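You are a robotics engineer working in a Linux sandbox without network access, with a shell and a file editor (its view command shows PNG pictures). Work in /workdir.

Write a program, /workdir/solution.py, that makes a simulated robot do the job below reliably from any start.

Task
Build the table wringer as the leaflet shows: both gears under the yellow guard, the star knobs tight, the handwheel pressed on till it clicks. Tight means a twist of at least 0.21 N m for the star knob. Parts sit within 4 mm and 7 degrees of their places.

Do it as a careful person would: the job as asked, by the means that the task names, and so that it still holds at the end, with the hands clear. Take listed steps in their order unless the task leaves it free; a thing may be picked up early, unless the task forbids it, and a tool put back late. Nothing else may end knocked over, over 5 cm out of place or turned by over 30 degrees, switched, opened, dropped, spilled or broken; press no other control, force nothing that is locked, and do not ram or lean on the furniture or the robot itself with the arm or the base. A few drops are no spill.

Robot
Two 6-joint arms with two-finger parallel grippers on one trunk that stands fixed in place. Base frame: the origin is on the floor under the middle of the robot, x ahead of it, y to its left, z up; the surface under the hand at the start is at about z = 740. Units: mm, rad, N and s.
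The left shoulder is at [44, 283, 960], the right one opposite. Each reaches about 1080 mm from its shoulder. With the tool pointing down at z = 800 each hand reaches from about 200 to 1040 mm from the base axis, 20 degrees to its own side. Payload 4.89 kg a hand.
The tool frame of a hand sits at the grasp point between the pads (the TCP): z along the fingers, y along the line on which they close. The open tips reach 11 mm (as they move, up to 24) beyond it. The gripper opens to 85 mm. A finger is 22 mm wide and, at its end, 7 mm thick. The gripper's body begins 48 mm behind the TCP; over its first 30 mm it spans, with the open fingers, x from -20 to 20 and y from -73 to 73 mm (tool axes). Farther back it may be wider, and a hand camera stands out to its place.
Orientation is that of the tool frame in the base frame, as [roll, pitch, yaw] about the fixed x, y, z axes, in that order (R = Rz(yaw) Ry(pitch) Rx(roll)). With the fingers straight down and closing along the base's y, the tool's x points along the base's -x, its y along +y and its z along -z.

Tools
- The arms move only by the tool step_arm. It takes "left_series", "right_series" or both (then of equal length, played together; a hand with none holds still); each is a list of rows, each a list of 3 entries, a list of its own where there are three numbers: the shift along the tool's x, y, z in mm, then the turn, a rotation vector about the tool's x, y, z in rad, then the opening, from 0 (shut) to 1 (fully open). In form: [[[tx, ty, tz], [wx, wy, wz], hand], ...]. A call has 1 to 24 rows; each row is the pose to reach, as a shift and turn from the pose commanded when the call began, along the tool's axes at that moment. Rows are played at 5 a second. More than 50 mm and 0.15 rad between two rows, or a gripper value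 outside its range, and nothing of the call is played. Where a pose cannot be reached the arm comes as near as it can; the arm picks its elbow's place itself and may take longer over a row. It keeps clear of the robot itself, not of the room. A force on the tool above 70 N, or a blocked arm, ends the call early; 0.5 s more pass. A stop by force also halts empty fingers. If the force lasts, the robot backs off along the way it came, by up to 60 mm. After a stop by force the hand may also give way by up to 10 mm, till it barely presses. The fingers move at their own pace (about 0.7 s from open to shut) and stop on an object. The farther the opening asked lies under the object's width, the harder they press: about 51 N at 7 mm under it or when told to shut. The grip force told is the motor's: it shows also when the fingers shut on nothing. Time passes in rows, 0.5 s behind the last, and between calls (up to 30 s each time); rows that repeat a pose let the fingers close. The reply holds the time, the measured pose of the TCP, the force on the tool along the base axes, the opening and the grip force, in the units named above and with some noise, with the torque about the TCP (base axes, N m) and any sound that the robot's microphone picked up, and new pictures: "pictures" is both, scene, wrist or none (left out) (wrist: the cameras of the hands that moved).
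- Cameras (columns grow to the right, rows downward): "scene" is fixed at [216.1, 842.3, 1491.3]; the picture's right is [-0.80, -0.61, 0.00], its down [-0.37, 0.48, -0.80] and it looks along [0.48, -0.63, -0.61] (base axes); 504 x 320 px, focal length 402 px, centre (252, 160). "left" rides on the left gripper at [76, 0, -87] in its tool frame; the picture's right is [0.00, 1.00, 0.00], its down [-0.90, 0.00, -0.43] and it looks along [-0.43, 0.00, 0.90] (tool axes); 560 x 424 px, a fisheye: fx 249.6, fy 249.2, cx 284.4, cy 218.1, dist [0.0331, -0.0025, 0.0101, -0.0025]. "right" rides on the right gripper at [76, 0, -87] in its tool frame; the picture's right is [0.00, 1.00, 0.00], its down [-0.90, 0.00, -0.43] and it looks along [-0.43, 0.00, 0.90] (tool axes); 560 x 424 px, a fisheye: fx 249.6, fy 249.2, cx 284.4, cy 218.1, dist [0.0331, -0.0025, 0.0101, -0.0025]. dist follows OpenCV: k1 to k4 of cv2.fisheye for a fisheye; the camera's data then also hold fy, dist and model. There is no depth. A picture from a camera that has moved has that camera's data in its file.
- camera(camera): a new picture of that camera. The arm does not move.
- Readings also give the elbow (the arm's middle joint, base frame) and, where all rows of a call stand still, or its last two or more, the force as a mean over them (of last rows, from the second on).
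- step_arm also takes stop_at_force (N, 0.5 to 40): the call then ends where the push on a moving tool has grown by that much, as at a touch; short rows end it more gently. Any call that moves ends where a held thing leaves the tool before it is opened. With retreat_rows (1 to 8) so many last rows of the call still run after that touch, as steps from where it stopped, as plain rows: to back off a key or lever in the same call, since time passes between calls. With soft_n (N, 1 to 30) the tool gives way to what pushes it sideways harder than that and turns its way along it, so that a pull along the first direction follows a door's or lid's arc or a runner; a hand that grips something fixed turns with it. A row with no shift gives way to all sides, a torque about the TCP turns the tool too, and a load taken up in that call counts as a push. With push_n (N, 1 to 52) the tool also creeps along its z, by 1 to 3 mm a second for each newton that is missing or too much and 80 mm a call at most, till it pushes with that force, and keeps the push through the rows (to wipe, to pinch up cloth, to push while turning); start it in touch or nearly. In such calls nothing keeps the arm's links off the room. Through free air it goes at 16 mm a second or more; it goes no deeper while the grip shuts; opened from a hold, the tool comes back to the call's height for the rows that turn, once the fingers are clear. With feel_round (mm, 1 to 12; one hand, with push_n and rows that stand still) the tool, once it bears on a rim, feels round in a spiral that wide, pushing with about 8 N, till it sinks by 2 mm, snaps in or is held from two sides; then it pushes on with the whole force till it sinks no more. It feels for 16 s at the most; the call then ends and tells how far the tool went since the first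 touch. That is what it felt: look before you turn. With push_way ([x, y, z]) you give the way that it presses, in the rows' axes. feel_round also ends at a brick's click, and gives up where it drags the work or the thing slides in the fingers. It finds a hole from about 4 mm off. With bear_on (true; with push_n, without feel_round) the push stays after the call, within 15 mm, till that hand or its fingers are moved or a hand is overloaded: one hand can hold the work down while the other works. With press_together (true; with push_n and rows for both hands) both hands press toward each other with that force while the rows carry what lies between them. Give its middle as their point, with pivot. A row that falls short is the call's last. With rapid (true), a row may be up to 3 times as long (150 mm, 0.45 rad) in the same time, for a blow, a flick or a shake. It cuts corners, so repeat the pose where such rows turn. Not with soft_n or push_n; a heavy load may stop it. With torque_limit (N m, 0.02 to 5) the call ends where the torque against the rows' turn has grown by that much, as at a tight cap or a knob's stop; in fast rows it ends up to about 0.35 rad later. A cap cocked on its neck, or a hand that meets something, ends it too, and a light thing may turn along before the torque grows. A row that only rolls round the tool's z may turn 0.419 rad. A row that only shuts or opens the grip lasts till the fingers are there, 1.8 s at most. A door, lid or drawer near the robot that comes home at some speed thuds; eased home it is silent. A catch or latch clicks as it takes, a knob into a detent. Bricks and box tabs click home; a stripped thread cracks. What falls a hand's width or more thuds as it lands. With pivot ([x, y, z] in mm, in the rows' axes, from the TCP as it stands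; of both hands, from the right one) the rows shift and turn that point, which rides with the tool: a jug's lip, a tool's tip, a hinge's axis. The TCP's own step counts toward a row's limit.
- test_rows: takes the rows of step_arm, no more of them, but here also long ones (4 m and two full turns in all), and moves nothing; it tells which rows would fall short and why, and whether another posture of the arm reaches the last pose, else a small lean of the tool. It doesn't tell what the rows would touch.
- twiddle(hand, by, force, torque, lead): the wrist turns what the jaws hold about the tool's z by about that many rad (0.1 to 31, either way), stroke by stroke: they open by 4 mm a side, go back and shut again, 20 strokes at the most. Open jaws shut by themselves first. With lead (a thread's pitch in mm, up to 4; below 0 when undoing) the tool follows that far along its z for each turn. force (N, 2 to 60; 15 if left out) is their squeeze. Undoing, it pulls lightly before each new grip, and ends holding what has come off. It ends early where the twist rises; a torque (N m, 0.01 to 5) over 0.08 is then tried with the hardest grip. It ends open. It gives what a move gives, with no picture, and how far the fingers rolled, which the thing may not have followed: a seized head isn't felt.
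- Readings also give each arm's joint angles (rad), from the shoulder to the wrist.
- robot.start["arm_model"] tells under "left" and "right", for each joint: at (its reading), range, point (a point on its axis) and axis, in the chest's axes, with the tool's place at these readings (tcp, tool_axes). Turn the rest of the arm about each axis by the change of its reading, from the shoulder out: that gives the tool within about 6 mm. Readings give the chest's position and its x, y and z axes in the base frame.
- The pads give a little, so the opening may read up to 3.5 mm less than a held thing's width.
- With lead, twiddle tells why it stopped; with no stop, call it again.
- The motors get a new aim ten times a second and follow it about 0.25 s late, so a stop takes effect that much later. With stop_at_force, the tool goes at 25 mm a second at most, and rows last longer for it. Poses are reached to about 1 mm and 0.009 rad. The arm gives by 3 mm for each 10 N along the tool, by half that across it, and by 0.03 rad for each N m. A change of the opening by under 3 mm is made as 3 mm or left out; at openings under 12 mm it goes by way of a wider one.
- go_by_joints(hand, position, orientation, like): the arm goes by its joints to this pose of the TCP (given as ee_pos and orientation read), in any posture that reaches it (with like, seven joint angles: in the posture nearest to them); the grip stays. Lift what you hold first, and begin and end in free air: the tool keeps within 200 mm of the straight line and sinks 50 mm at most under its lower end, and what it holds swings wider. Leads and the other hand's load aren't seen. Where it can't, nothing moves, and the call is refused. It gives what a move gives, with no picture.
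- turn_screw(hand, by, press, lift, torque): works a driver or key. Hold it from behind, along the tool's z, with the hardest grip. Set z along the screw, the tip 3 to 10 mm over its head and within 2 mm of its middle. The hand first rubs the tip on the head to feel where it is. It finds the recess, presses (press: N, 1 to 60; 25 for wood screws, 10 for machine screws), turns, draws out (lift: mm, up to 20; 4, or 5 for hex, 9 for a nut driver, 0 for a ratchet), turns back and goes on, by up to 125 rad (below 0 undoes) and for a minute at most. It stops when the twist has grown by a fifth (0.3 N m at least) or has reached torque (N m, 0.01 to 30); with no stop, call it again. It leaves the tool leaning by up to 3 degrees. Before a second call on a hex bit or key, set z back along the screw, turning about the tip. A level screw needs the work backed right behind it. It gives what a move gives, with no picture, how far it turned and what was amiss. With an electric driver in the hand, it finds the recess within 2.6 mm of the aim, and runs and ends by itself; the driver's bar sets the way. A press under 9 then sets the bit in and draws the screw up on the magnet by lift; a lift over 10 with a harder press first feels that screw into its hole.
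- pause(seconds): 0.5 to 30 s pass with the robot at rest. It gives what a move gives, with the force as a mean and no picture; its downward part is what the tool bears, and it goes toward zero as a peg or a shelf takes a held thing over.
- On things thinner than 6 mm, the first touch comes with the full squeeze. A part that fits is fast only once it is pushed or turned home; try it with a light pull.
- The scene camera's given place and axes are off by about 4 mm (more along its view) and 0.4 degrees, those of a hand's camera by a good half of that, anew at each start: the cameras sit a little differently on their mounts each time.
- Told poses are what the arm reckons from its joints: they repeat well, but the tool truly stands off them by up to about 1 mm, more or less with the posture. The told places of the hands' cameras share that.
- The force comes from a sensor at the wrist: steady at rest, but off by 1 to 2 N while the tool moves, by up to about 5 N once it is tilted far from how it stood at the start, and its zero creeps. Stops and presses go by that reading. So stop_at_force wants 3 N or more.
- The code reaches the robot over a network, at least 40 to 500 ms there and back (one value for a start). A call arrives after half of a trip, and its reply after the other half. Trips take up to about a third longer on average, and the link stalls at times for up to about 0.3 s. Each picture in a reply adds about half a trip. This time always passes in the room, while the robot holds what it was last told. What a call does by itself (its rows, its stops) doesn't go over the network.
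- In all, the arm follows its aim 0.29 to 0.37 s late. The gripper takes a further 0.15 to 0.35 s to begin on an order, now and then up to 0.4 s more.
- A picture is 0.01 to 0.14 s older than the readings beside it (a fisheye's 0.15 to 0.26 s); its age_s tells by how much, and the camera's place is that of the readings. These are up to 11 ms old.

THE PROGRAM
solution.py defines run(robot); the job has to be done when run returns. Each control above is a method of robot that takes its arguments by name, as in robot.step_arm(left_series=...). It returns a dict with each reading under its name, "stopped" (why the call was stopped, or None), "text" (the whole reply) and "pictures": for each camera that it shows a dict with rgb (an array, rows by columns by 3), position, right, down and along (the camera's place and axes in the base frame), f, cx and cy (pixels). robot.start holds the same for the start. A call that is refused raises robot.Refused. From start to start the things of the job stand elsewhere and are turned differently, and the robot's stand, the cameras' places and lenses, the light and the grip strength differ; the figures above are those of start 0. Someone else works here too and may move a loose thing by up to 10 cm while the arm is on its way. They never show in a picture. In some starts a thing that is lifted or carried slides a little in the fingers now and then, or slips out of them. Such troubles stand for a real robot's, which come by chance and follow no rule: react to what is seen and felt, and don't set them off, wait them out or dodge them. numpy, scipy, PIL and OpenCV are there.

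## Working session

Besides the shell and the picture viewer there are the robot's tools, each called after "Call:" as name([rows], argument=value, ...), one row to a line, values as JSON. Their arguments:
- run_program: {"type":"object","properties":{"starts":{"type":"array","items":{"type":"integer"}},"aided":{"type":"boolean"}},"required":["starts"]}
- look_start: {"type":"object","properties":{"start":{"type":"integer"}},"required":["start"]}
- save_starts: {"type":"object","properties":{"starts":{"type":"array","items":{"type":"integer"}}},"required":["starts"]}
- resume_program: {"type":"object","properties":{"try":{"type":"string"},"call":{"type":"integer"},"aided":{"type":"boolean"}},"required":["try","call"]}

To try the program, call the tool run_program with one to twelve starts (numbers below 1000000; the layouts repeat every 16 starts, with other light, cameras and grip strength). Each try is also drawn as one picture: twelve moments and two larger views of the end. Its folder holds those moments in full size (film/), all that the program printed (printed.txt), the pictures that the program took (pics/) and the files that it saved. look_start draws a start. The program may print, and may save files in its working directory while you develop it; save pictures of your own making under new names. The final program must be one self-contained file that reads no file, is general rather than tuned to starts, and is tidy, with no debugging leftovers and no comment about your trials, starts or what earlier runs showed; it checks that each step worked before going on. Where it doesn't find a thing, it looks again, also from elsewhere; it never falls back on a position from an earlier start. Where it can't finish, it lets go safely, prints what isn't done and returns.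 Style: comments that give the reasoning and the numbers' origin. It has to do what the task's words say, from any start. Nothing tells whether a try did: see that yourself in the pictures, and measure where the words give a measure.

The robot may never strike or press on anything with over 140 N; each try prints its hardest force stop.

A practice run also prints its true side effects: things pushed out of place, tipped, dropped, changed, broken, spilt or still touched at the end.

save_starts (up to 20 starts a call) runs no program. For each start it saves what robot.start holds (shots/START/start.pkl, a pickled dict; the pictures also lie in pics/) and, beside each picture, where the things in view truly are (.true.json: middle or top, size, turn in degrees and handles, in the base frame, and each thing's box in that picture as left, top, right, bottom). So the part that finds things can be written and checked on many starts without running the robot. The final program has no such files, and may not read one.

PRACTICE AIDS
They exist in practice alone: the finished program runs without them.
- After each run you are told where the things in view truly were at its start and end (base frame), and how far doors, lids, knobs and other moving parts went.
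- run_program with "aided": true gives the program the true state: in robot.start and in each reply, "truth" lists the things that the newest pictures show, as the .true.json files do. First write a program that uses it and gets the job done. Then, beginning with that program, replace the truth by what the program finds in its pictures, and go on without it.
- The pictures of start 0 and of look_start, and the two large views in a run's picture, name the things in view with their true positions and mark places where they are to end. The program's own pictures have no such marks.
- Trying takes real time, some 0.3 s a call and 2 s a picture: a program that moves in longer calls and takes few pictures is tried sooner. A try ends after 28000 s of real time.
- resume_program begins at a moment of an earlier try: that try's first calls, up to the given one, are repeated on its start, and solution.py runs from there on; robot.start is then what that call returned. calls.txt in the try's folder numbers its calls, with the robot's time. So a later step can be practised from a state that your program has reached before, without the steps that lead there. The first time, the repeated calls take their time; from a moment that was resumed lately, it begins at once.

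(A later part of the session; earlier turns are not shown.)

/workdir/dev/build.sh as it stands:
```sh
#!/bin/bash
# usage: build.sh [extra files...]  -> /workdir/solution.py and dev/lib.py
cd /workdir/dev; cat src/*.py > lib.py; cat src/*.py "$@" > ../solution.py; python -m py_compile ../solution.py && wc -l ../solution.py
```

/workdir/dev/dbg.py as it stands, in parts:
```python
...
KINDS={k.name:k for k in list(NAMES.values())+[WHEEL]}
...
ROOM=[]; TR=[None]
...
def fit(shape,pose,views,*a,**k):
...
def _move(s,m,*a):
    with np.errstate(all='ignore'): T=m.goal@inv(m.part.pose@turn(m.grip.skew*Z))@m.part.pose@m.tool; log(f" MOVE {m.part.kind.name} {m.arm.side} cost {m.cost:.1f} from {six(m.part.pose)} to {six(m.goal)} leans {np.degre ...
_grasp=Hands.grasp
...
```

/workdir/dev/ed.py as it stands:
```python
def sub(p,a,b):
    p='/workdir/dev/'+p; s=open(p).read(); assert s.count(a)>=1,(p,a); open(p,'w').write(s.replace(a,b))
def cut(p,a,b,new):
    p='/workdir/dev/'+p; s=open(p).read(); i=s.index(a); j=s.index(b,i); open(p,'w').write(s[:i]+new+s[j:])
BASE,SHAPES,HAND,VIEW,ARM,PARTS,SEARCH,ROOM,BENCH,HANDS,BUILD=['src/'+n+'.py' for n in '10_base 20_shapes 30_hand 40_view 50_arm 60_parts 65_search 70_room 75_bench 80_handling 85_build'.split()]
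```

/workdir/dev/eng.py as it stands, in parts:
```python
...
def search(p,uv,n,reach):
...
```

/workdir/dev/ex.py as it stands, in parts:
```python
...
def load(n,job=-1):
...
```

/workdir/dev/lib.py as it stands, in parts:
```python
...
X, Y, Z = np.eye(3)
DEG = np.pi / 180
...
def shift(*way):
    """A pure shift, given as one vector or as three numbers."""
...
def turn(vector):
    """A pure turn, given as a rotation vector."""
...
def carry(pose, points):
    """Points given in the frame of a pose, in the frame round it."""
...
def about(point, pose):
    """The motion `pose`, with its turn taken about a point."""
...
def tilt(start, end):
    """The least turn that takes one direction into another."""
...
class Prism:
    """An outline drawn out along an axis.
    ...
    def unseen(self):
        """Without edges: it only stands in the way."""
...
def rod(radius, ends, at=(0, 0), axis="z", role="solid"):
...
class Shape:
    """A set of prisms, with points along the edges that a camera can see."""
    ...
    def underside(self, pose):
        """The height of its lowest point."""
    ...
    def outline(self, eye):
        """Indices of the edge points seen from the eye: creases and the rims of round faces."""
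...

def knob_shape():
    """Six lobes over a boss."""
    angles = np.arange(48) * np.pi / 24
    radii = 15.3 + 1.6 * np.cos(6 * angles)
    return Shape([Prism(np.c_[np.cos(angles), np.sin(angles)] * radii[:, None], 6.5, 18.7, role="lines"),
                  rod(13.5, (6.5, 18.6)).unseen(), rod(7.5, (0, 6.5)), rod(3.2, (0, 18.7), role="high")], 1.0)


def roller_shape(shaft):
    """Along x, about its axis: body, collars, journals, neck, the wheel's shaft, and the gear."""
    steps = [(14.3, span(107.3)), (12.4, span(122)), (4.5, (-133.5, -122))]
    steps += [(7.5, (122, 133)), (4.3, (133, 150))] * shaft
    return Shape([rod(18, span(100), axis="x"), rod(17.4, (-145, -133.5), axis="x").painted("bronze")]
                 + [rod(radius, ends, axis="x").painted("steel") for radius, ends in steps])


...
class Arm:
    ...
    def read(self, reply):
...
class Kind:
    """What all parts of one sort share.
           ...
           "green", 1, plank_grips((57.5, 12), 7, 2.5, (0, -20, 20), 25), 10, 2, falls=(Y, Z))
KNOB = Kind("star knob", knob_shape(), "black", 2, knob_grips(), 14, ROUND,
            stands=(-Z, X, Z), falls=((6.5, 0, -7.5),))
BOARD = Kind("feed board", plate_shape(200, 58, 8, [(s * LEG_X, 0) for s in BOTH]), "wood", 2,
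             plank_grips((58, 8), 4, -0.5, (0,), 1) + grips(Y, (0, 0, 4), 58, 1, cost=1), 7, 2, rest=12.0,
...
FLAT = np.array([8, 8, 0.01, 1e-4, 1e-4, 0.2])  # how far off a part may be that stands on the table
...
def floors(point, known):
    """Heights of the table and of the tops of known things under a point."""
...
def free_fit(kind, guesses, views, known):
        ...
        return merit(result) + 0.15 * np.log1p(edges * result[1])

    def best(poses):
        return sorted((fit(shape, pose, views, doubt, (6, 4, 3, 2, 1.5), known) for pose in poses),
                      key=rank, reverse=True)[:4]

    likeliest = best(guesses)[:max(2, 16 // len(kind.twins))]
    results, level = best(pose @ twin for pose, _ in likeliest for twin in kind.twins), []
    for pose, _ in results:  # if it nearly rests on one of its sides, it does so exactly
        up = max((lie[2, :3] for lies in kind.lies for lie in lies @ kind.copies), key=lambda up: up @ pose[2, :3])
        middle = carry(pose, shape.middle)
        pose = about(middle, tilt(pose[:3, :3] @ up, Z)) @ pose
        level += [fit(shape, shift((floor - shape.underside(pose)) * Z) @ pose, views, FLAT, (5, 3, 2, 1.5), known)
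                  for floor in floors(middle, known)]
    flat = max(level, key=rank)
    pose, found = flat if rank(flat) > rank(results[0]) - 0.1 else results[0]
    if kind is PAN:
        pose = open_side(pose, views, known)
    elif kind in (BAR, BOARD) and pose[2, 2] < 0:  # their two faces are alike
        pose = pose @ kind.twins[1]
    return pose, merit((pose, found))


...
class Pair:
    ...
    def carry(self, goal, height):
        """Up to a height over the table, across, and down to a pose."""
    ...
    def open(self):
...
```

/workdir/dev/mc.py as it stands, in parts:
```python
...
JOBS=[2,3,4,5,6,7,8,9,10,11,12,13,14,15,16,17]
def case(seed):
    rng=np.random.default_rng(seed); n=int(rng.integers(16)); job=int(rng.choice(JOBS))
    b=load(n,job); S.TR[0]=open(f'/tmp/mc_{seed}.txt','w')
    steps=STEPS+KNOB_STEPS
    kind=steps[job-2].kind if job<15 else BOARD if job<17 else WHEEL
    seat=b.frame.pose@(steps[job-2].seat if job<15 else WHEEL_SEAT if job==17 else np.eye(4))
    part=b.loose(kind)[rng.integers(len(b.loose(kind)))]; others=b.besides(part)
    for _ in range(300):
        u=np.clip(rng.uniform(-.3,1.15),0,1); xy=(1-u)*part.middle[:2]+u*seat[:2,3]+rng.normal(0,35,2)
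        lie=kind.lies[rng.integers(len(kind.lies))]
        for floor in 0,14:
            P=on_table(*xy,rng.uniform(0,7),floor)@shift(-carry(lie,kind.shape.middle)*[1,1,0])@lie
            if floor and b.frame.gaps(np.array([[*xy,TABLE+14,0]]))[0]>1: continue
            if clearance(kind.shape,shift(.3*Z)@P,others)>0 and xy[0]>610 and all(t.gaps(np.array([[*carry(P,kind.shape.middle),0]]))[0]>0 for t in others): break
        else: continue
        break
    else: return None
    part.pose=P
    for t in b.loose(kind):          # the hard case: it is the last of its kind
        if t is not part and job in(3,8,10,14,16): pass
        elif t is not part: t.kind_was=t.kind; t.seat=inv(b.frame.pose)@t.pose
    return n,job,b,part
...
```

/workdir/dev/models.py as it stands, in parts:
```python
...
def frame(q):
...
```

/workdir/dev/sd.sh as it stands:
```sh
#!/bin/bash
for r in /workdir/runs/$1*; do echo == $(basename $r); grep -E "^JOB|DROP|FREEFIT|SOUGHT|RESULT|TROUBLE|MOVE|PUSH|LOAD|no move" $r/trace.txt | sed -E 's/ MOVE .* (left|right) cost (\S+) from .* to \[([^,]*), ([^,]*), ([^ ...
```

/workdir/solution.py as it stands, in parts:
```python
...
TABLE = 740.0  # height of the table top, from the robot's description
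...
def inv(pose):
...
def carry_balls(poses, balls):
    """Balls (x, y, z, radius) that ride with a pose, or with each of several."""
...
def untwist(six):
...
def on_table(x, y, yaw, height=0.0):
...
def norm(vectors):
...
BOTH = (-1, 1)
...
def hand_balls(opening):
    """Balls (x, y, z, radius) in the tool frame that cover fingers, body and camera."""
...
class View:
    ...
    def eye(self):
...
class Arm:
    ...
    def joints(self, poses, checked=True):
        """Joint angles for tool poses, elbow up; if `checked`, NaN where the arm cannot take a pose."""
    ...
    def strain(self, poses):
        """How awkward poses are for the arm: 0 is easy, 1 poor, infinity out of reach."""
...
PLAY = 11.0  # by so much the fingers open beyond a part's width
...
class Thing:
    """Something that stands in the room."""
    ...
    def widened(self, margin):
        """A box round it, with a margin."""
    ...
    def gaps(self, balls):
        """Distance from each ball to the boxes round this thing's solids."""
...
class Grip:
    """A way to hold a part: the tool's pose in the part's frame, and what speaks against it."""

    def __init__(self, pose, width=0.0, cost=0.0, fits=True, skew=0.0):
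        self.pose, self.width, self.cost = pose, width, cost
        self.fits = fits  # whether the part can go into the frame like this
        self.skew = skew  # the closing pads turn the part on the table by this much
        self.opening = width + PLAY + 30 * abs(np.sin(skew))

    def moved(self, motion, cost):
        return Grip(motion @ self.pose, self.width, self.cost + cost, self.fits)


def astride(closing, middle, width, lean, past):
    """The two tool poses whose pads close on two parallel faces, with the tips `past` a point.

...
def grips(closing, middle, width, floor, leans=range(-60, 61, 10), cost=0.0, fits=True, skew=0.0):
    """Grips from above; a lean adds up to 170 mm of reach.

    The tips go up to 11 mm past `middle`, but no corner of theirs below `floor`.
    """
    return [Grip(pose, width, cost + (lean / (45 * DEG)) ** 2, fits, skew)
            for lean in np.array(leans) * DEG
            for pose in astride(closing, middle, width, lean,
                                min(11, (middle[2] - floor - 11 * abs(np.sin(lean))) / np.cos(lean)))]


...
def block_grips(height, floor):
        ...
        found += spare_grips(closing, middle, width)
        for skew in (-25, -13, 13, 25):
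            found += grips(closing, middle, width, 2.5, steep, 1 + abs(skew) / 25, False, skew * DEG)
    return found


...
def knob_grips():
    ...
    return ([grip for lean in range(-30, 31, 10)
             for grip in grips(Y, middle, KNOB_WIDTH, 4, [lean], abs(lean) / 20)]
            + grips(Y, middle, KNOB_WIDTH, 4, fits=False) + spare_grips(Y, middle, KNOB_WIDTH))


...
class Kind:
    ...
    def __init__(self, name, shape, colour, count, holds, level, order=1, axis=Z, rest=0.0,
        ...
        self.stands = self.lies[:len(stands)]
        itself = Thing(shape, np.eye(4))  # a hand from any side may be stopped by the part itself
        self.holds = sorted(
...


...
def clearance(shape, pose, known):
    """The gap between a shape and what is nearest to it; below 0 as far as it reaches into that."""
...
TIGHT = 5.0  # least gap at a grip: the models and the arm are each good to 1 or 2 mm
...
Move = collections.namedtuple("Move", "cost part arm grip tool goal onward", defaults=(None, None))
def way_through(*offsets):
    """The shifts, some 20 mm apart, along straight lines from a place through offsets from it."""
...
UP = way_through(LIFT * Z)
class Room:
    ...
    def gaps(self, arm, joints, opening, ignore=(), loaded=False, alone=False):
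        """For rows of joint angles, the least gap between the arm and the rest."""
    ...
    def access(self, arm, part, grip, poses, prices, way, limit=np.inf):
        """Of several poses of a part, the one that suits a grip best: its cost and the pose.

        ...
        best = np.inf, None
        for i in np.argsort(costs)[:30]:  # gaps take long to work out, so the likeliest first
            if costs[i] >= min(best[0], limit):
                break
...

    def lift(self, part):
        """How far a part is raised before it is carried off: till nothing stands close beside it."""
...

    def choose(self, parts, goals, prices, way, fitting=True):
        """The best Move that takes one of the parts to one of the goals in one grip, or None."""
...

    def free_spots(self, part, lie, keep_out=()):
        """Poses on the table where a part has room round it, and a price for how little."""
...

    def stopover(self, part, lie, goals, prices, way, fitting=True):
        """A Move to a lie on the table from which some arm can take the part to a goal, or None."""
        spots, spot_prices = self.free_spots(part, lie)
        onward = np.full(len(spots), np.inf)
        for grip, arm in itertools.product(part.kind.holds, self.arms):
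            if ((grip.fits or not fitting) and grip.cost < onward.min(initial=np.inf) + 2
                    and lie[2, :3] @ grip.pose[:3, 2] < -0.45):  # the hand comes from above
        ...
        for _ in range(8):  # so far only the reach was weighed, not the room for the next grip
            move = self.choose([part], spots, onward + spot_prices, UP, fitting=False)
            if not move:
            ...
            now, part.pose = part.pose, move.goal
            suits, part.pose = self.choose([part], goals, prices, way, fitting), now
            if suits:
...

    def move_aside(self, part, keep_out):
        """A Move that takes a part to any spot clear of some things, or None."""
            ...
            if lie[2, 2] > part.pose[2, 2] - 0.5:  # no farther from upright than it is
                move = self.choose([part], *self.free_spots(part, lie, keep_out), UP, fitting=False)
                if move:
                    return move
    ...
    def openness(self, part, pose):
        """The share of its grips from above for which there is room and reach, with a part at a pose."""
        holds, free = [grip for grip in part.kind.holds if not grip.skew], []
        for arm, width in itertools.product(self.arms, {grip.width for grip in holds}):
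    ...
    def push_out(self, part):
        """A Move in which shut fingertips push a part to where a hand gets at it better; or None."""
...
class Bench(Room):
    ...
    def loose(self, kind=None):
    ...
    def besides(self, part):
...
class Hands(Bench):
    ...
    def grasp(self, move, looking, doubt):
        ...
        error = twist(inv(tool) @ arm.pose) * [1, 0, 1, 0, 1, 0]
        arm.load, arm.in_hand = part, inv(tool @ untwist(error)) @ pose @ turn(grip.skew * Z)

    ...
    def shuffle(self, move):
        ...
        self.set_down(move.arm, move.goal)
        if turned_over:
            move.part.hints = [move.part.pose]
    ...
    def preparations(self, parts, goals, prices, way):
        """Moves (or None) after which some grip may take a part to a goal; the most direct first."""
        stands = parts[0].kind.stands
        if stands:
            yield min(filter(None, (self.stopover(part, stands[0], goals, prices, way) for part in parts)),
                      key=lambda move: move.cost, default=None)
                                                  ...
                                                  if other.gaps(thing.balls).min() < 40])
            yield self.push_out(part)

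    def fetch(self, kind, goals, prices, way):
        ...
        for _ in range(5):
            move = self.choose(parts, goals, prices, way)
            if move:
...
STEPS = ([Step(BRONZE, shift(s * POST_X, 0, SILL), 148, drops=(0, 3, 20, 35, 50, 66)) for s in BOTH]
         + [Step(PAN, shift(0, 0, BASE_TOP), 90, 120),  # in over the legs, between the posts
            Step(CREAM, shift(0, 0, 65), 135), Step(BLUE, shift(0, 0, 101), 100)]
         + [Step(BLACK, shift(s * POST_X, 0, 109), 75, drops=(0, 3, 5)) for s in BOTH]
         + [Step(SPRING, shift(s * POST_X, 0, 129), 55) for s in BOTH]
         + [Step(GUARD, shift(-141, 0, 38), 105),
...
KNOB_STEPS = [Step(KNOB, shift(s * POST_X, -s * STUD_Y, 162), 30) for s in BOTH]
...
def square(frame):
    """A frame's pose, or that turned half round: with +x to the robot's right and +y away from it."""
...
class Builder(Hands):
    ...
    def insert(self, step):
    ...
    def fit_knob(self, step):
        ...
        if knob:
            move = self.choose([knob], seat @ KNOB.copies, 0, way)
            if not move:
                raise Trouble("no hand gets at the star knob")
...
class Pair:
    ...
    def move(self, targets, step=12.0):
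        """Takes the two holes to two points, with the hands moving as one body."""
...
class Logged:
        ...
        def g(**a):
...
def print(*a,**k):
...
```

```bash
cd /workdir/dev; (K=knob python ev.py 040_start67 040_start65 > /tmp/a.txt &  K=knob python ev.py 040_start69 040_start70 >/tmp/b.txt; wait; cat /tmp/a.txt /tmp/b.txt | sed 's/star knob//'); python crop.py 040_start67 725,435,749 94,96,100,104,106,108 55 black
```

```text
start67  [94, 96, 100] old 0.35 merit 0.69 found 0.72 [702. 454. 749.] tilt 0 | [-0.3  0.1  0.3] 0 12 1s 3s
start67  [104, 106, 108] old 0.26 merit 0.59 found 0.55 [701. 454. 749.] tilt 0 | [-1.4  0.1  0.3] 0 11 1s 4s
start67  [127, 129, 133] old 0.33 merit 0.27 found 0.38 [ 775. -411.  760.] tilt 31 | FALSE 12 2s 4s
040_start67  [136, 138, 142] none
start67  [154, 157, 160] old 0.35 merit 0.32 found 0.37 [760.  56. 756.] tilt 49 | FALSE 26 2s 7s
start67  [202, 204, 208] old 0.36 merit 0.68 found 0.73 [702. 454. 749.] tilt 0 | [-0.4  0.1  0.3] 0 14 1s 3s
start67  [212, 214, 216] old 0.27 merit 0.60 found 0.56 [702. 454. 749.] tilt 0 | [ 0.  -0.1  0.3] 0 12 1s 4s
start67  [235, 237, 241] old 0.25 merit 0.28 found 0.40 [ 773. -412.  761.] tilt 30 | FALSE 33 2s 5s
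040_start67  [244, 246, 250] none
040_start67  [254, 256, 260] none
start67  [264, 266, 270] old 0.17 merit 0.65 found 0.53 [701. 454. 753.] tilt 41 | [-0.7 -0.2  3.8] 0 12 1s 3s
start67  [287, 289, 293] old 0.51 merit 0.66 found 0.68 [702. 454. 749.] tilt 0 | [-0.2  0.4  0.3] 0 13 1s 3s
start67  [297, 299, 301] old 0.17 merit 0.58 found 0.54 [701. 454. 749.] tilt 0 | [-1.   0.1  0.3] 0 10 1s 3s
start67  [320, 322, 325] old 0.06 merit 0.26 found 0.28 [630. -30. 764.] tilt 54 | FALSE 17 1s 6s
start67  [327, 329, 333] old 0.14 merit 0.62 found 0.54 [703. 455. 753.] tilt 41 | [1.1 0.7 3.8] 0 13 1s 3s
040_start67  [337, 339, 343] none
start65  [226, 228, 232] old 0.57 merit 0.60 found 0.70 [712. 323. 749.] tilt 0 | [1.1 0.2 0.3] 0 13 1s 5s
start69  [1082, 1084, 1087] old 0.47 merit 0.75 found 0.59 [843. 159. 763.] tilt 180 | [ 0.1 -0.7  0.3] 180 13 1s 7s
040_start69  [1090, 1092, 1095] none
040_start69  [1098, 1100, 1103] none
start69  [1132, 1134, 1137] old 0.48 merit 0.72 found 0.59 [842. 159. 765.] tilt 177 | [-0.7 -0.8  2.2] 180 26 2s 8s
start69  [1140, 1142, 1145] old 0.26 merit 0.17 found 0.44 [900. -80. 756.] tilt 90 | FALSE 13 1s 6s
040_start69  [1147, 1149, 1153] none
040_start69  [1157, 1160, 1163] none
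040_start69  [1249, 1251, 1254] none
start69  [1256, 1258, 1261] old 0.13 merit 0.20 found 0.31 [878.  14. 791.] tilt 42 | FALSE 13 1s 6s
start69  [1264, 1266, 1269] old 0.65 merit 0.75 found 0.75 [668. 194. 749.] tilt 0 | [-0.8 -0.2  0.3] 0 30 2s 8s
start70  [526, 528, 530] old 0.55 merit 0.58 found 0.64 [715. 528. 749.] tilt 180 | FALSE 10 1s 2s
start70  [630, 632, 634] old 0.57 merit 0.62 found 0.57 [669. 537. 756.] tilt 90 | [ 0.4 -0.7  0.3] 90 12 1s 2s
start70  [648, 650, 654] old 0.52 merit 0.57 found 0.64 [647. 303. 749.] tilt 0 | [-0.3 -0.   0.3] 0 11 1s 5s
040_start70  [684, 686, 689] none
start70  [692, 694, 698] old 0.60 merit 0.64 found 0.64 [645. 303. 749.] tilt 0 | [-1.7 -0.   0.3] 0 12 2s 6s
```

View /workdir/view/a.png

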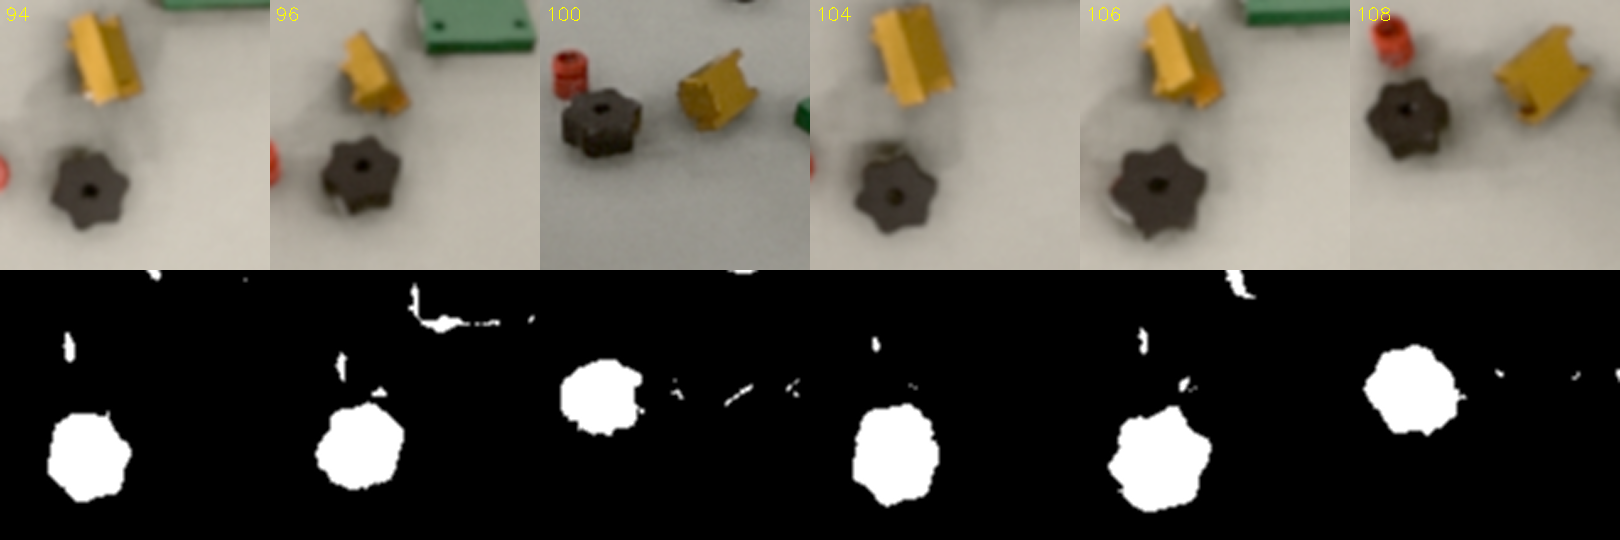

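```bash
cd /workdir/dev; cat > e.py <<'E'
from ed import *
cut(SHAPES,'def knob_shape():','def roller_shape','''def knob_shape():
    """Six lobes over a boss.  A core and three bars, each from lobe to lobe, fill the outline."""
    angles = np.arange(48) * np.pi / 24
    star = np.c_[np.cos(angles), np.sin(angles)] * (15.3 + 1.6 * np.cos(6 * angles))[:, None]
    bars = [Prism(0.98 * star[np.r_[-2:3, 22:27] + first], 6.6, 18.6).unseen() for first in (0, 8, 16)]
    return Shape([Prism(star, 6.5, 18.7, role="lines"), rod(13.5, (6.5, 18.6)).unseen(), *bars,
                  rod(7.5, (0, 6.5)), rod(3.2, (0, 18.7), role="high")], 1.0)


''')
sub(PARTS,'''BOARD = Kind(''','''KNOB.twins = [twin @ turn(i * 15 * DEG * Z) for twin in KNOB.twins[:2] for i in range(4)]
BOARD = Kind(''')
E
python e.py; ./build.sh dbg.py;  (K=knob python ev.py 040_start67 040_start65 > /tmp/a.txt &  K=knob python ev.py 040_start69 040_start70 >/tmp/b.txt; wait; cat /tmp/a.txt /tmp/b.txt | sed 's/star knob//' | grep -v none)
```

```text
2711 ../solution.py
start67  [94, 96, 100] old 0.35 merit 0.75 found 0.71 [702. 454. 749.] tilt 0 | [-0.3  0.1  0.3] 0 14 1s 4s
start67  [104, 106, 108] old 0.26 merit 0.65 found 0.55 [701. 454. 749.] tilt 0 | [-1.4  0.2  0.3] 0 12 1s 4s
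start67  [127, 129, 133] old 0.33 merit 0.27 found 0.40 [ 776. -410.  761.] tilt 31 | FALSE 12 1s 4s
start67  [154, 157, 160] old 0.35 merit 0.34 found 0.39 [758.  50. 759.] tilt 50 | FALSE 33 2s 9s
start67  [202, 204, 208] old 0.36 merit 0.76 found 0.73 [702. 454. 749.] tilt 0 | [-0.4  0.1  0.3] 0 13 1s 4s
start67  [212, 214, 216] old 0.27 merit 0.69 found 0.57 [702. 454. 749.] tilt 0 | [ 0.  -0.1  0.3] 0 13 1s 4s
start67  [235, 237, 241] old 0.25 merit 0.28 found 0.40 [ 773. -411.  761.] tilt 30 | FALSE 30 2s 5s
start67  [254, 256, 260] old 0.15 merit 0.68 found 0.55 [702. 455. 753.] tilt 41 | [0.2 0.7 3.8] 0 10 1s 3s
start67  [264, 266, 270] old 0.17 merit 0.69 found 0.52 [702. 454. 752.] tilt 41 | [0.1 0.2 3.1] 0 12 1s 4s
start67  [287, 289, 293] old 0.51 merit 0.74 found 0.68 [702. 454. 749.] tilt 0 | [-0.1  0.5  0.3] 0 14 1s 4s
start67  [297, 299, 301] old 0.17 merit 0.66 found 0.54 [701. 454. 749.] tilt 0 | [-1.   0.1  0.3] 0 13 1s 5s
start67  [320, 322, 325] old 0.06 merit 0.15 found 0.28 [628. -23. 782.] tilt 71 | FALSE 14 2s 6s
start67  [327, 329, 333] old 0.14 merit 0.66 found 0.54 [703. 455. 753.] tilt 41 | [1.1 0.8 3.8] 0 12 1s 3s
start65  [226, 228, 232] old 0.57 merit 0.64 found 0.69 [712. 323. 749.] tilt 0 | [1.1 0.2 0.3] 0 14 2s 6s
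start69  [1082, 1084, 1087] old 0.47 merit 0.78 found 0.63 [843. 159. 763.] tilt 180 | [ 0.2 -0.7  0.3] 180 19 2s 7s
start69  [1132, 1134, 1137] old 0.48 merit 0.75 found 0.60 [842. 159. 765.] tilt 176 | [-0.7 -0.8  2.3] 180 26 2s 9s
start69  [1140, 1142, 1145] old 0.26 merit 0.22 found 0.41 [895. -75. 756.] tilt 90 | FALSE 15 1s 6s
start69  [1256, 1258, 1261] old 0.13 merit 0.23 found 0.35 [877.  15. 792.] tilt 40 | FALSE 13 1s 7s
start69  [1264, 1266, 1269] old 0.65 merit 0.80 found 0.75 [668. 194. 749.] tilt 0 | [-0.8 -0.2  0.3] 0 26 2s 8s
start70  [526, 528, 530] old 0.55 merit 0.68 found 0.64 [715. 528. 749.] tilt 180 | FALSE 15 2s 3s
start70  [630, 632, 634] old 0.57 merit 0.68 found 0.58 [669. 537. 756.] tilt 90 | [ 0.5 -0.7  0.3] 90 12 1s 3s
start70  [648, 650, 654] old 0.52 merit 0.66 found 0.64 [647. 303. 749.] tilt 0 | [-0.3 -0.   0.3] 0 14 2s 6s
start70  [692, 694, 698] old 0.60 merit 0.70 found 0.64 [645. 303. 749.] tilt 0 | [-1.7 -0.   0.3] 0 15 1s 6s
```

```bash
cd /workdir/dev; cat > e.py <<'E'
from ed import *
cut(SEARCH,'    for pose, _ in results:  # if it nearly','    flat = max(level','''    for (pose, _), lie in itertools.product(results, kind.lies):  # most likely it rests on one of its sides
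        middle, up = carry(pose, shape.middle), max((lie @ kind.copies)[:, 2, :3] @ pose[:3, :3].T, key=Z.dot)
        if up[2] > 0.65:
            pose = about(middle, tilt(up, Z)) @ pose
            level += [fit(shape, shift((floor - shape.underside(pose)) * Z) @ pose, views, FLAT,
                          (5, 3, 2, 1.5), known) for floor in floors(middle, known)]
''')
sub(SEARCH,'flat = max(level, key=rank)','flat = max(level, key=rank, default=results[0])')
E
python e.py; ./build.sh dbg.py;  (K=knob C=254,264,327,104 python ev.py 040_start67 > /tmp/a.txt &  K=knob C=1132,526,630 python ev.py 040_start69 040_start70 >/tmp/b.txt; wait; cat /tmp/a.txt /tmp/b.txt | sed 's/star knob//' | grep -v none);  python crop.py 040_start67 702,454,749 254,256,260,327,329,333 30 black
```

```text
2711 ../solution.py
start67  [104, 106, 108] old 0.26 merit 0.65 found 0.55 [701. 454. 749.] tilt 0 | [-1.4  0.2  0.3] 0 12 1s 4s
start67  [254, 256, 260] old 0.15 merit 0.80 found 0.69 [702. 454. 749.] tilt 0 | [-0.4  0.   0.3] 0 10 1s 3s
start67  [264, 266, 270] old 0.17 merit 0.82 found 0.74 [701. 454. 749.] tilt 0 | [-0.9 -0.   0.3] 0 12 2s 4s
start67  [327, 329, 333] old 0.14 merit 0.80 found 0.70 [701. 454. 749.] tilt 0 | [-0.8 -0.   0.3] 0 12 1s 3s
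start69  [1132, 1134, 1137] old 0.48 merit 0.75 found 0.60 [842. 159. 765.] tilt 176 | [-0.7 -0.8  2.3] 180 26 2s 9s
start70  [526, 528, 530] old 0.55 merit 0.68 found 0.64 [715. 528. 749.] tilt 180 | FALSE 15 1s 3s
start70  [630, 632, 634] old 0.57 merit 0.68 found 0.58 [669. 537. 756.] tilt 90 | [ 0.5 -0.7  0.3] 90 12 1s 3s
```

View /workdir/view/a.png

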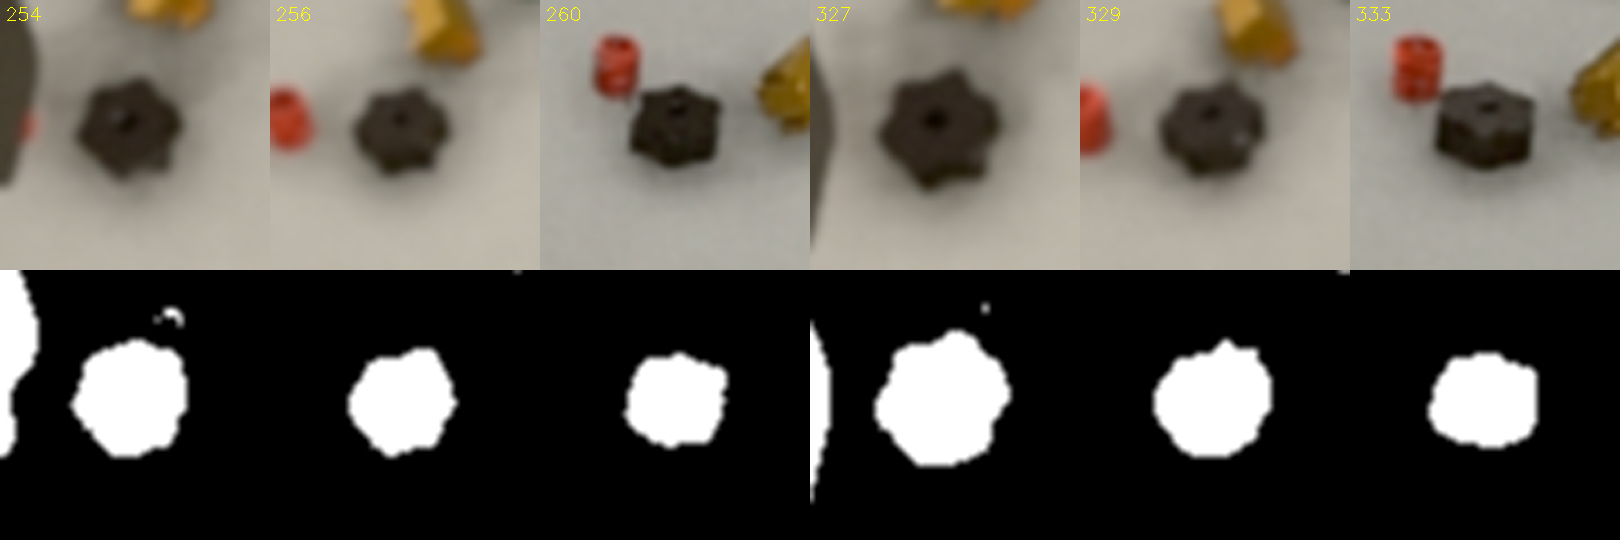

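```bash
cd /workdir/dev; ./sd.sh 040_start67 | awk '/JOB 15 /,/JOB 16 /'; grep -n "FREEFIT feed" ../runs/040_start67/trace.txt | head -3;  python crop.py 040_start67 725,-45,749 884,886,936,938,949,951 110
```

```text
JOB 15 far feed board call 859 t 2297.9 cpu 496
 mv right 5.9 ->715.1,-57.8,753.5 20 20
 DROP feed board at [717. -56. 903.]
TROUBLE dropped on purpose
 FREEFIT 65 guesses [883, 885, 888] 0.74 at [735. -56. 752.] up [-0. 0.25 0.97] 14s
 SOUGHT mid [735.4 -56.2 751.8] up [-0. 0.25 0.97] tilt 14 | err [ 0.4 -0.2 -0.2] tilt 15
 mv right 8.0 ->683.6,-14.2,753.5 20 20
JOB 16 near feed board call 928 t 2485.2 cpu 545
898: FREEFIT feed board 65 guesses [883, 885, 888] 0.74 at [735. -56. 752.] up [-0.    0.25  0.97] 14s
962: FREEFIT feed board 66 guesses [936, 938, 941] 0.67 at [734. -43. 751.] up [0.   0.25 0.97] 13s
975: FREEFIT feed board 66 guesses [949, 951, 954] 0.69 at [733. -51. 744.] up [0. 0. 1.] 13s
```

View /workdir/view/a.png

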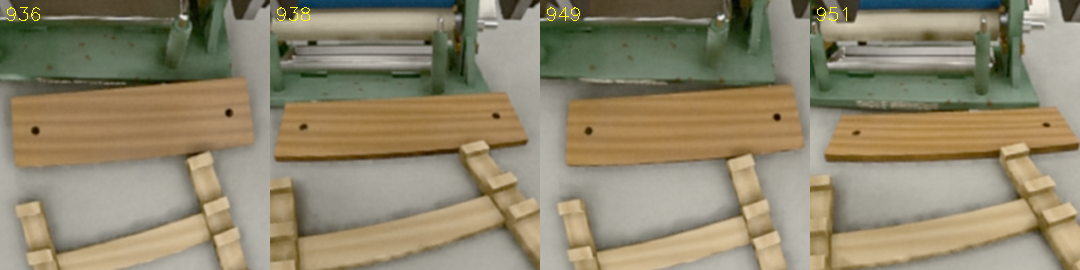

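```bash
cd /workdir/dev; cp ../solution.py /tmp/sol_ev.py; (K='bronze|spring|guard|roller|bar|wheel|pan' python ev.py 040_start69 040_start70 > /tmp/ev1.txt 2>&1 &) ; sleep 8; cat > t.py <<'E'
from ex import *
rng=np.random.default_rng(1); rows=[]
for it in range(70):
    n=int(rng.integers(16)); job=int(rng.choice([2,3,7,8,9,10,13,14])); b=load(n,job); kind=(STEPS+KNOB_STEPS)[job-2].kind; part=b.loose(kind)[0]; others=b.besides(part)
    while 1:
        xy=carry(b.frame.pose,np.array([rng.choice(BOTH)*115+rng.normal(0,45),rng.normal(0,55),0]))[:2]; lie=kind.lies[rng.integers(len(kind.lies))]
        floor=14*(b.frame.gaps(np.array([[*xy,TABLE+14,0]]))[0]<1)
        P=on_table(*xy,rng.uniform(0,7),floor)@shift(-carry(lie,kind.shape.middle)*[1,1,0])@lie
        if clearance(kind.shape,shift(.3*Z)@P,others)>0 and all(t.gaps(np.array([[*carry(P,kind.shape.middle),0]]))[0]>0 for t in others): break
    part.pose=P; b.things=[t for t in b.things if t.gaps(part.balls).min()<250]
    def best(skews,play):
        out=-99
        for w in {g.width for g in kind.holds}:
            G=np.array([g.pose for g in kind.holds if g.width==w and not g.skew])
            T=(P@kind.copies[:,None,None]@skews[:,None]@G).reshape(-1,4,4); T=T[T[:,2,2]<-.1]; T=T[rng.permutation(len(T))[:700]]
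            for arm in b.arms:
                t=T[(arm.strain(T)<np.inf)&(arm.strain(shift(40*Z)@T)<np.inf)]
                if len(t): out=max(out,b.gaps(arm,arm.joints(t),w+play,[part],alone=True).max())
        return out
    I=np.eye(4)[None]; SK=np.array([about(kind.shape.middle,turn(a*DEG*ax)) for ax in(X,Y,Z) for a in(-30,-15,0,15,30)])
    r=[best(I,11),best(I,6)]; r+=[max(r[0],best(SK,15)),max(r[1],best(SK,11))]; rows.append(r)
    if r[0]<5: print(f'L{n} J{job}',kind.name[:6],carry(inv(square(b.frame.pose)),part.middle).round(),'pocket' if carry(inv(b.frame.pose),part.middle)[0]<0 else '',np.round(r),flush=True)
rows=np.array(rows)
for t in 5,3,1: print(t,(rows>t).mean(0))
E
time python t.py
```

```text
L3 J2 bronze [-200.  -28.   18.] pocket [-1.  1.  9. 10.]
L5 J7 black  [175.  -4.  14.]  [ 3.  4. 18. 16.]
L14 J9 spring [ 60. 100.  10.] pocket [2. 3. 2. 3.]
L9 J3 bronze [-67.  43.  26.] pocket [-8. -8. 14. 13.]
L6 J9 spring [105.  72.  22.]  [-2. -3. -2. -2.]
L12 J14 star k [ 93. 105.   9.]  [-3. -3. -3. -3.]
L1 J7 black  [171.  53.  14.]  [ 1.  3. 18. 17.]
L13 J8 black  [-37.  52.  32.] pocket [-6. -6.  7.  8.]
L10 J9 spring [-183.   71.    8.] pocket [-2. -0.  0. -0.]
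L0 J14 star k [-57.  53.  27.] pocket [-4. -4. -3. -3.]
L15 J2 bronze [152. -24.  10.]  [3. 3. 8. 8.]
L12 J3 bronze [-137.   -1.   26.] pocket [-3. -3. -3. -3.]
L9 J8 black  [-112.   69.   26.] pocket [-13. -13.  -3.   0.]
L2 J9 spring [13. 61. 22.] pocket [-3. -3. -3. -3.]
L14 J9 spring [-170.   27.    8.]  [2. 3. 2. 9.]
L8 J14 star k [-63.  76.  31.] pocket [-4. -5. -3. -4.]
L15 J3 bronze [-121.   70.   24.] pocket [4. 4. 5. 5.]
L0 J7 black  [153.  -7.  18.]  [-8. -6.  6.  4.]
L15 J14 star k [155.   8.   9.]  [2. 2. 4. 2.]
L8 J2 bronze [153. -30.  10.]  [ 5.  5. 12. 11.]
L4 J2 bronze [169.  14.  12.]  [-7. -8.  6.  8.]
L6 J13 star k [-54.  68.  23.] pocket [-8. -7. -2. -7.]
L9 J8 black  [ 0. 54. 26.]  [-8. -8. -2. -2.]
L4 J8 black  [224.  99.  14.]  [-2. -3. 14. 14.]
L13 J13 star k [57. 73. 31.]  [2. 2. 5. 3.]
5 [0.64 0.64 0.81 0.8 ]
3 [0.69 0.71 0.83 0.84]
1 [0.76 0.79 0.86 0.86]
real	0m47.084s
user	0m42.704s
sys	0m1.361s
```

```bash
cd /workdir/dev; cat > t2.py <<'E'
import re,glob
for f in sorted(glob.glob('/workdir/runs/0[234]*/trace.txt')):
    L=open(f).read().splitlines()
    for i,l in enumerate(L):
        if 'slipped out' in l and l.startswith('TROUBLE'):
            mv=next((x for x in L[i::-1] if ' MOVE' in x),''); m=re.search(r'from \[(\S+), (\S+),.* to \[(\S+), (\S+),',mv)
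            c=next(x for x in L[i::-1] if re.match(r'  \d+ t=.* p=',x)); s=next((x for x in L[i:] if 'SOUGHT '+l[12:17] in x or 'FOUND '+l[12:17] in x),'')
            print(f[14:25],l[12:20],c.split()[2][:22],m and [round(float(v)) for v in m.groups()],re.search(r'p=(\[.*?\])',c)[1],'->',(re.search(r'\[(.*?)\]',s) or ['',''])[1][:22])
E
python t2.py; cat /tmp/ev1.txt | cut -c1-150
```

```text
028_start0/ top bar  slide_in<enter [814, 553, 838, 24] [837.7, 26.8, 934.7] -> 1144.7, -667.2, 740.0,
028_start2/ blue rol take<take [654, -11, 836, 49] [652.4, -10.4, 820.2] -> 
028_start2/ spring s travel<bring_over [649, 187, 834, -68] [750.8, 72.1, 895.3] -> 717.3, 116.2, 740.0, -
030_start37 drip pan travel<bring_over [974, 444, 903, 100] [941.5, 359.2, 954.6] -> 947.5, 420.2, 740.0, -
030_start38 handwhee travel<bring_over [699, -221, 863, -77] [823.9, -121.3, 837.8] -> 850.9, -123.9, 793.0, 
030_start39 spring s travel<bring_over [675, 176, 854, -93] [773.6, 55.1, 896.1] -> 770.0, 101.1, 740.0, -
031_start42 bronze b take<take [753, 509, 830, 367] [753.5, 512.8, 809.0] -> 751.8 513.  741.9
031_start43 star kno travel<drop [620, 530, 847, 426] [847.8, 430.7, 884.5] -> 801.2 470.5 747.7
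031_start43 bronze b travel<drop [651, 626, 782, 450] [779.6, 464.0, 849.6] -> 742.4 529.9 754.7
031_start43 black bl travel<set_down [794, -115, 799, -129] [799.8, -137.5, 840.9] -> 1102.9  -73.9  812.8
031_start43 spring s set_down<recover [827, -122, 829, -129] [825.1, -126.8, 816.3] ->  868.1 -160.2  748.1
032_start34 spring s travel<bring_over [648, 188, 834, -63] [705.7, 132.1, 853.9] -> 692.9 181.1 747.7
035_start62 bronze b take<fetch [803, 165, 839, 90] [805.9, 168.9, 808.7] -> 806.9 164.6 750. 
035_start63 bronze b take<shuffle [992, 1, 688, 201] [985.7, 19.0, 806.5] -> 952.9   8.7 752. 
039_start64 bronze b travel<travel [912, 217, 829, -89] [882.3, 105.5, 953.0] -> 947.8 137.5 751.2
040_start65 black bl travel<travel [839, -149, 903, 190] [822.7, -75.6, 932.9] -> 
040_start69 spring s travel<travel [862, 119, 824, 236] [817.1, 235.5, 810.2] -> 801.6 297.  748.2
040_start69 bronze b take<fetch [734, 266, 897, -90] [753.7, 283.8, 821.5] -> 769.2 299.3 750. 
040_start69 bronze b lower<set_down [735, 267, 704, 296] [688.4, 304.4, 779.8] -> 705.4 296.7 750. 
040_start69 black bl travel<travel [854, -184, 898, -91] [870.4, -155.5, 875.8] ->  811.1 -242.5  752. 
040_start70 star kno take<fetch [685, 521, 881, 191] [682.5, 521.4, 808.1] -> 714.7 528.1 749.4
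start69 drip pan [65, 67, 69] old 0.69 merit 0.69 found 0.70 [973. 265. 748.] tilt 0 | [ 0.5  0.1 -0. ] 0 4 5s 9s
start69 spring [118, 120, 122] old 0.77 merit 0.77 found 0.70 [802. 297. 748.] tilt 90 | [-0.4 -1.  -0.8] 90 7 1s 3s
start69 spring [143, 145, 148] old 0.80 merit 0.80 found 0.78 [1025.  129.  750.] tilt 0 | [ 0.3 -1.6 -0.2] 0 7 1s 4s
start69 bronze block [209, 211, 215] old 0.77 merit 0.77 found 0.71 [845. 232. 758.] tilt 90 | [ 0.1 -0.7 -0.3] 90 24 1s 9s
start69 bronze block [266, 268, 272] old 0.81 merit 0.81 found 0.76 [769. 299. 750.] tilt 180 | [ 0.2 -0.7 -0. ] 180 24 2s 9s
start69 bronze block [289, 291, 295] old 0.82 merit 0.82 found 0.78 [742. 274. 752.] tilt 90 | [-1.  -0.1  0. ] 90 24 1s 8s
start69 bronze block [322, 324, 328] old 0.80 merit 0.80 found 0.75 [705. 297. 750.] tilt 0 | [-0.6 -0.3  0. ] 0 24 1s 8s
```

```bash
cd /workdir/dev; cat > e.py <<'E'
from ed import *
sub(PARTS,'''fits=True, skew=0.0):
        self.pose''','''fits=True, skew=0 * Z):
        self.pose''')
sub(PARTS,'''        self.skew = skew  # the closing pads turn the part on the table by this much
        self.opening = width + PLAY + 30 * abs(np.sin(skew))
''','''        self.skew = skew  # a rotation vector: by so much the closing pads turn the part about its middle
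        self.opening = width + PLAY + min(30, 2 * width - 24) * np.sin(norm(skew))
''')
sub(PARTS,'''self.cost + cost, self.fits)
''','''self.cost + cost, self.fits)

    def skewed(self, degrees, axis):
        return Grip(self.pose, self.width, self.cost + 1 + abs(degrees) / 25, False, degrees * DEG * axis)
''')
sub(PARTS,'min(30, 2 * width - 24)','width')
sub(PARTS,'cost=0.0, fits=True, skew=0.0):','cost=0.0, fits=True):')
sub(PARTS,'** 2, fits, skew)','** 2, fits)')
sub(PARTS,'''        for skew in (-25, -13, 13, 25):
            found += grips(closing, middle, width, 2.5, steep, 1 + abs(skew) / 25, False, skew * DEG)
''','''        found += [grip.skewed(skew, Z) for grip in grips(closing, middle, width, 2.5, steep)
                  for skew in (-25, -13, 13, 25)]
''')
cut(PARTS,'        itself = Thing(shape','\n\nKNOB_WIDTH','''        self.holds = self.possible(holds)
        self.fitting = [grip for grip in self.holds if grip.fits]

    def possible(self, holds):
        """Those of some grips that the part itself is not in the way of; the best first."""
        def gap(grip):
            hand = carry_balls(self.swing(grip) @ grip.pose, hand_balls(round(grip.opening)))
            return Thing(self.shape, np.eye(4)).gaps(hand).min()

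        return sorted((grip for grip in holds if grip.fits or gap(grip) > 0), key=lambda grip: grip.cost)

    def swing(self, grip):
        """How the closing pads move the part, in its own frame."""
        return about(self.shape.middle, turn(grip.skew))

    @functools.cached_property
    def rough(self):
        """Grips that are not square to the part, for a corner in which the hand has no other room."""
        return self.possible(grip.skewed(skew, axis) for grip in self.holds if 2.8 < grip.cost < 4 and not any(grip.skew)
                             for axis in grip.pose[:3, :3:2].T for skew in (-28, -14, 14, 28))
''')
sub(ROOM,'''        for i in np.argsort(costs)[:30]:  # gaps take long to work out, so the likeliest first
''','''        likeliest = np.argsort(costs)[:min(48, np.sum(costs < limit))]  # gaps take long to work out
        if len(likeliest) > 2:
            likeliest = likeliest[self.gaps(arm, arm.joints(tools[likeliest]), grip.opening, [part], alone=True) >= TIGHT]
        for i in likeliest:
''')
cut(ROOM,'    def choose(','    def free_spots','''    def choose(self, parts, goals, prices, way, holds):
        """The best Move that takes one of the parts to one of the goals in one of some grips, or None."""
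        best, ups = None, [way_through(self.lift(part) * Z) for part in parts]
        for grip, arm, (part, up) in itertools.product(holds, self.arms, zip(parts, ups)):
            cost, swing = grip.cost + self.tried[arm, grip], part.kind.swing(grip)
            limit = (best.cost if best else np.inf) - cost
            if limit <= 0:
                continue
            taking, start = self.access(arm, part, grip, part.pose @ part.kind.copies @ swing, 0, up, limit)
            if taking < limit:
                leaving, goal = self.access(arm, part, grip, goals, prices, way, limit - taking)
                if taking + leaving < limit:
                    best = Move(cost + taking + leaving, part, arm, grip,
                                inv(part.pose) @ start @ grip.pose, goal @ swing @ inv(start) @ part.pose)
        return best

''')
sub(ROOM,'def stopover(self, part, lie, goals, prices, way, fitting=True):','def stopover(self, part, lie, goals, prices, way, holds):')
sub(ROOM,'from which some arm can take the part to a goal','from which one of some grips takes the part to a goal')
sub(ROOM,'''        for grip, arm in itertools.product(part.kind.holds, self.arms):
            if ((grip.fits or not fitting) and grip.cost''','''        for grip, arm in itertools.product(holds, self.arms):
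            if (grip.cost''')
sub(ROOM,'onward + spot_prices, UP, fitting=False)','onward + spot_prices, UP, part.kind.holds)')
sub(ROOM,'goals, prices, way, fitting), now','goals, prices, way, holds), now')
sub(ROOM,'def move_aside(self, part, keep_out):','def move_aside(self, part, keep_out, rough=False):')
sub(ROOM,'''keep_out), UP, fitting=False)''','''keep_out), UP,
                                   part.kind.rough if rough else part.kind.holds)''')
sub(ROOM,'if not grip.skew], []','if not any(grip.skew)], []')
sub(HANDS,'''        arm.load, arm.in_hand = part, inv(tool @ untwist(error)) @ pose @ turn(grip.skew * Z)''',
'''        arm.load, arm.in_hand = part, inv(grip.pose @ untwist(error)) @ part.kind.swing(grip) @ grip.pose @ inv(move.tool)''')
sub(HANDS,'''        stands = parts[0].kind.stands
''','''        kind, stands = parts[0].kind, parts[0].kind.stands
''')
sub(HANDS,'stands[0], goals, prices, way)','stands[0], goals, prices, way, kind.fitting)')
sub(HANDS,'UP, fitting=False)','UP, kind.holds)')
sub(HANDS,'''            yield self.push_out(part)''','''            if not kind.long:
                yield self.move_aside(part, [self.frame.widened(60)], rough=True)
            yield self.push_out(part)''')
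sub(HANDS,'self.choose(parts, goals, prices, way)','self.choose(parts, goals, prices, way, kind.fitting)')
sub(HANDS,'''        if turned_over:''','''        if turned_over or any(move.grip.skew[:2]):''')
sub(BUILD,'seat @ KNOB.copies, 0, way)\n            if not move','seat @ KNOB.copies, 0, way, KNOB.fitting)\n            if not move')
sub('dbg.py','T=m.goal@inv(m.part.pose@turn(m.grip.skew*Z))@m.part.pose@m.tool','T=m.goal@m.tool')
sub('dbg.py','{m.grip.skew/DEG:.0f}','{norm(m.grip.skew)/DEG:.0f}')
sub('mc.py',"rng.normal(0,35,2)\n","rng.normal(0,35,2)\n        if seed>=1000: xy=seat[:2,3]+rng.normal(0,50,2)\n")
sub('mc.py',"job=int(rng.choice(JOBS))","job=int(rng.choice(JOBS if seed<1000 or seed>=2000 else [2,3,7,8,9,10,13,14]))")
E
python e.py; ./build.sh dbg.py; python - <<'E'
import sys,time; sys.path.insert(0,'/workdir'); t=time.time()
from solution import *
print(time.time()-t,[(k.name,len(k.holds),sum(any(g.skew) for g in k.holds),len(k.rough)) for k in KINDS.values() if not k.long])
sys.path.insert(0,'/tmp'); import sol_ev as O
print([(k.name,len(k.holds)) for k in O.KINDS.values() if not k.long])
E
cat mm.sh; timeout 500 python mc.py 1000 1040 | cut -c1-150
```

```text
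2733 ../solution.py
1.3912715911865234 [('black block', 468, 128, 1536), ('star knob', 184, 0, 768), ('spring', 170, 0, 768), ('guard', 558, 0, 1712), ('bronze block', 468, 128, 1536), ('handwheel', 172, 0, 444)]
[('black block', 468), ('star knob', 184), ('spring', 170), ('guard', 558), ('bronze block', 468), ('handwheel', 172)]
#!/bin/bash
cd /workdir/dev; A=(); B=(); i=0; for n in "$@"; do if (( i++ % 2 )); then B+=($n); else A+=($n); fi; done
(OMP_NUM_THREADS=1 python mock.py ${A[@]} > /tmp/ma.txt 2>&1 &  OMP_NUM_THREADS=1 python mock.py ${B[@]} > /tmp/mb.txt 2>&1; wait); cat /tmp/ma.txt /tmp/mb.txt | grep -v -e Done -e 'jobs done 19' -e RuntimeW -e 'if m: T' | sed 's/, 740.0, -\?0.0, -\?0.0//g'
1000 L3 J9 spring at [783. 126.] fr [-125.  -63.   22.] up [-1.  0.  0.] near 0 frame ok PMM 34s
1001 L14 J9 spring at [ 743. -179.] fr [157. -94.  10.] up [ 0.  0. -1.] near 7 frame ok M 2s
1002 L9 J8 black block at [ 780. -103.] fr [ 57. -59.  32.] up [ 0. -1.  0.] near 0 frame ok MM 58s
1003 L4 J3 bronze block at [855.  12.] fr [41. -3. 24.] up [0. 0. 1.] near 0 frame ok M 1s
1004 L11 J2 bronze block at [784. 273.] fr [-197.  -82.   10.] up [0. 0. 1.] near 12 frame ok M 1s
1005 L6 J2 bronze block at [826. 167.] fr [-89. -31.  24.] up [ 0.  0. -1.] near 0 frame FAIL no grip brings a bronze block to its pla  60s
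1006 L8 J7 black block at [785. 106.] fr [ -88. -116.   13.] up [-0.8  0.   0.5] near 2 stand ok MM 27s
1007 L0 J2 bronze block at [839.  75.] fr [-50.  13.  24.] up [ 0.  0. -1.] near 0 frame ok MM 31s
1008 L5 J3 bronze block at [ 862. -129.] fr [207. -46.  12.] up [-1.  0.  0.] near 33 black block ok MM 5s
1009 L11 J2 bronze block at [924. 230.] fr [-154.   58.   26.] up [-1.  0.  0.] near 0 frame ok MMMMM 70s
1010 L11 J2 bronze block at [791. 213.] fr [-137.  -75.   32.] up [ 0. -1.  0.] near 0 frame ok MM 5s
1011 L4 J7 black block at [732. 206.] fr [-153. -125.   18.] up [ 0.  -0.8  0.6] near 23 spring ok M 1s
1012 L11 J7 black block at [920. 132.] fr [-57.  54.  28.] up [ 0.  0. -1.] near 0 frame FAIL no grip brings a black block to its plac  44s
1013 L2 J13 star knob at [ 751. -130.] fr [184. -88.  13.] up [-0.7  0.   0.8] near 7 frame ok M 1s
1014 L9 J8 black block at [ 850. -219.] fr [173.  11.  12.] up [-1.  0.  0.] near 22 frame ok MMM 18s
```

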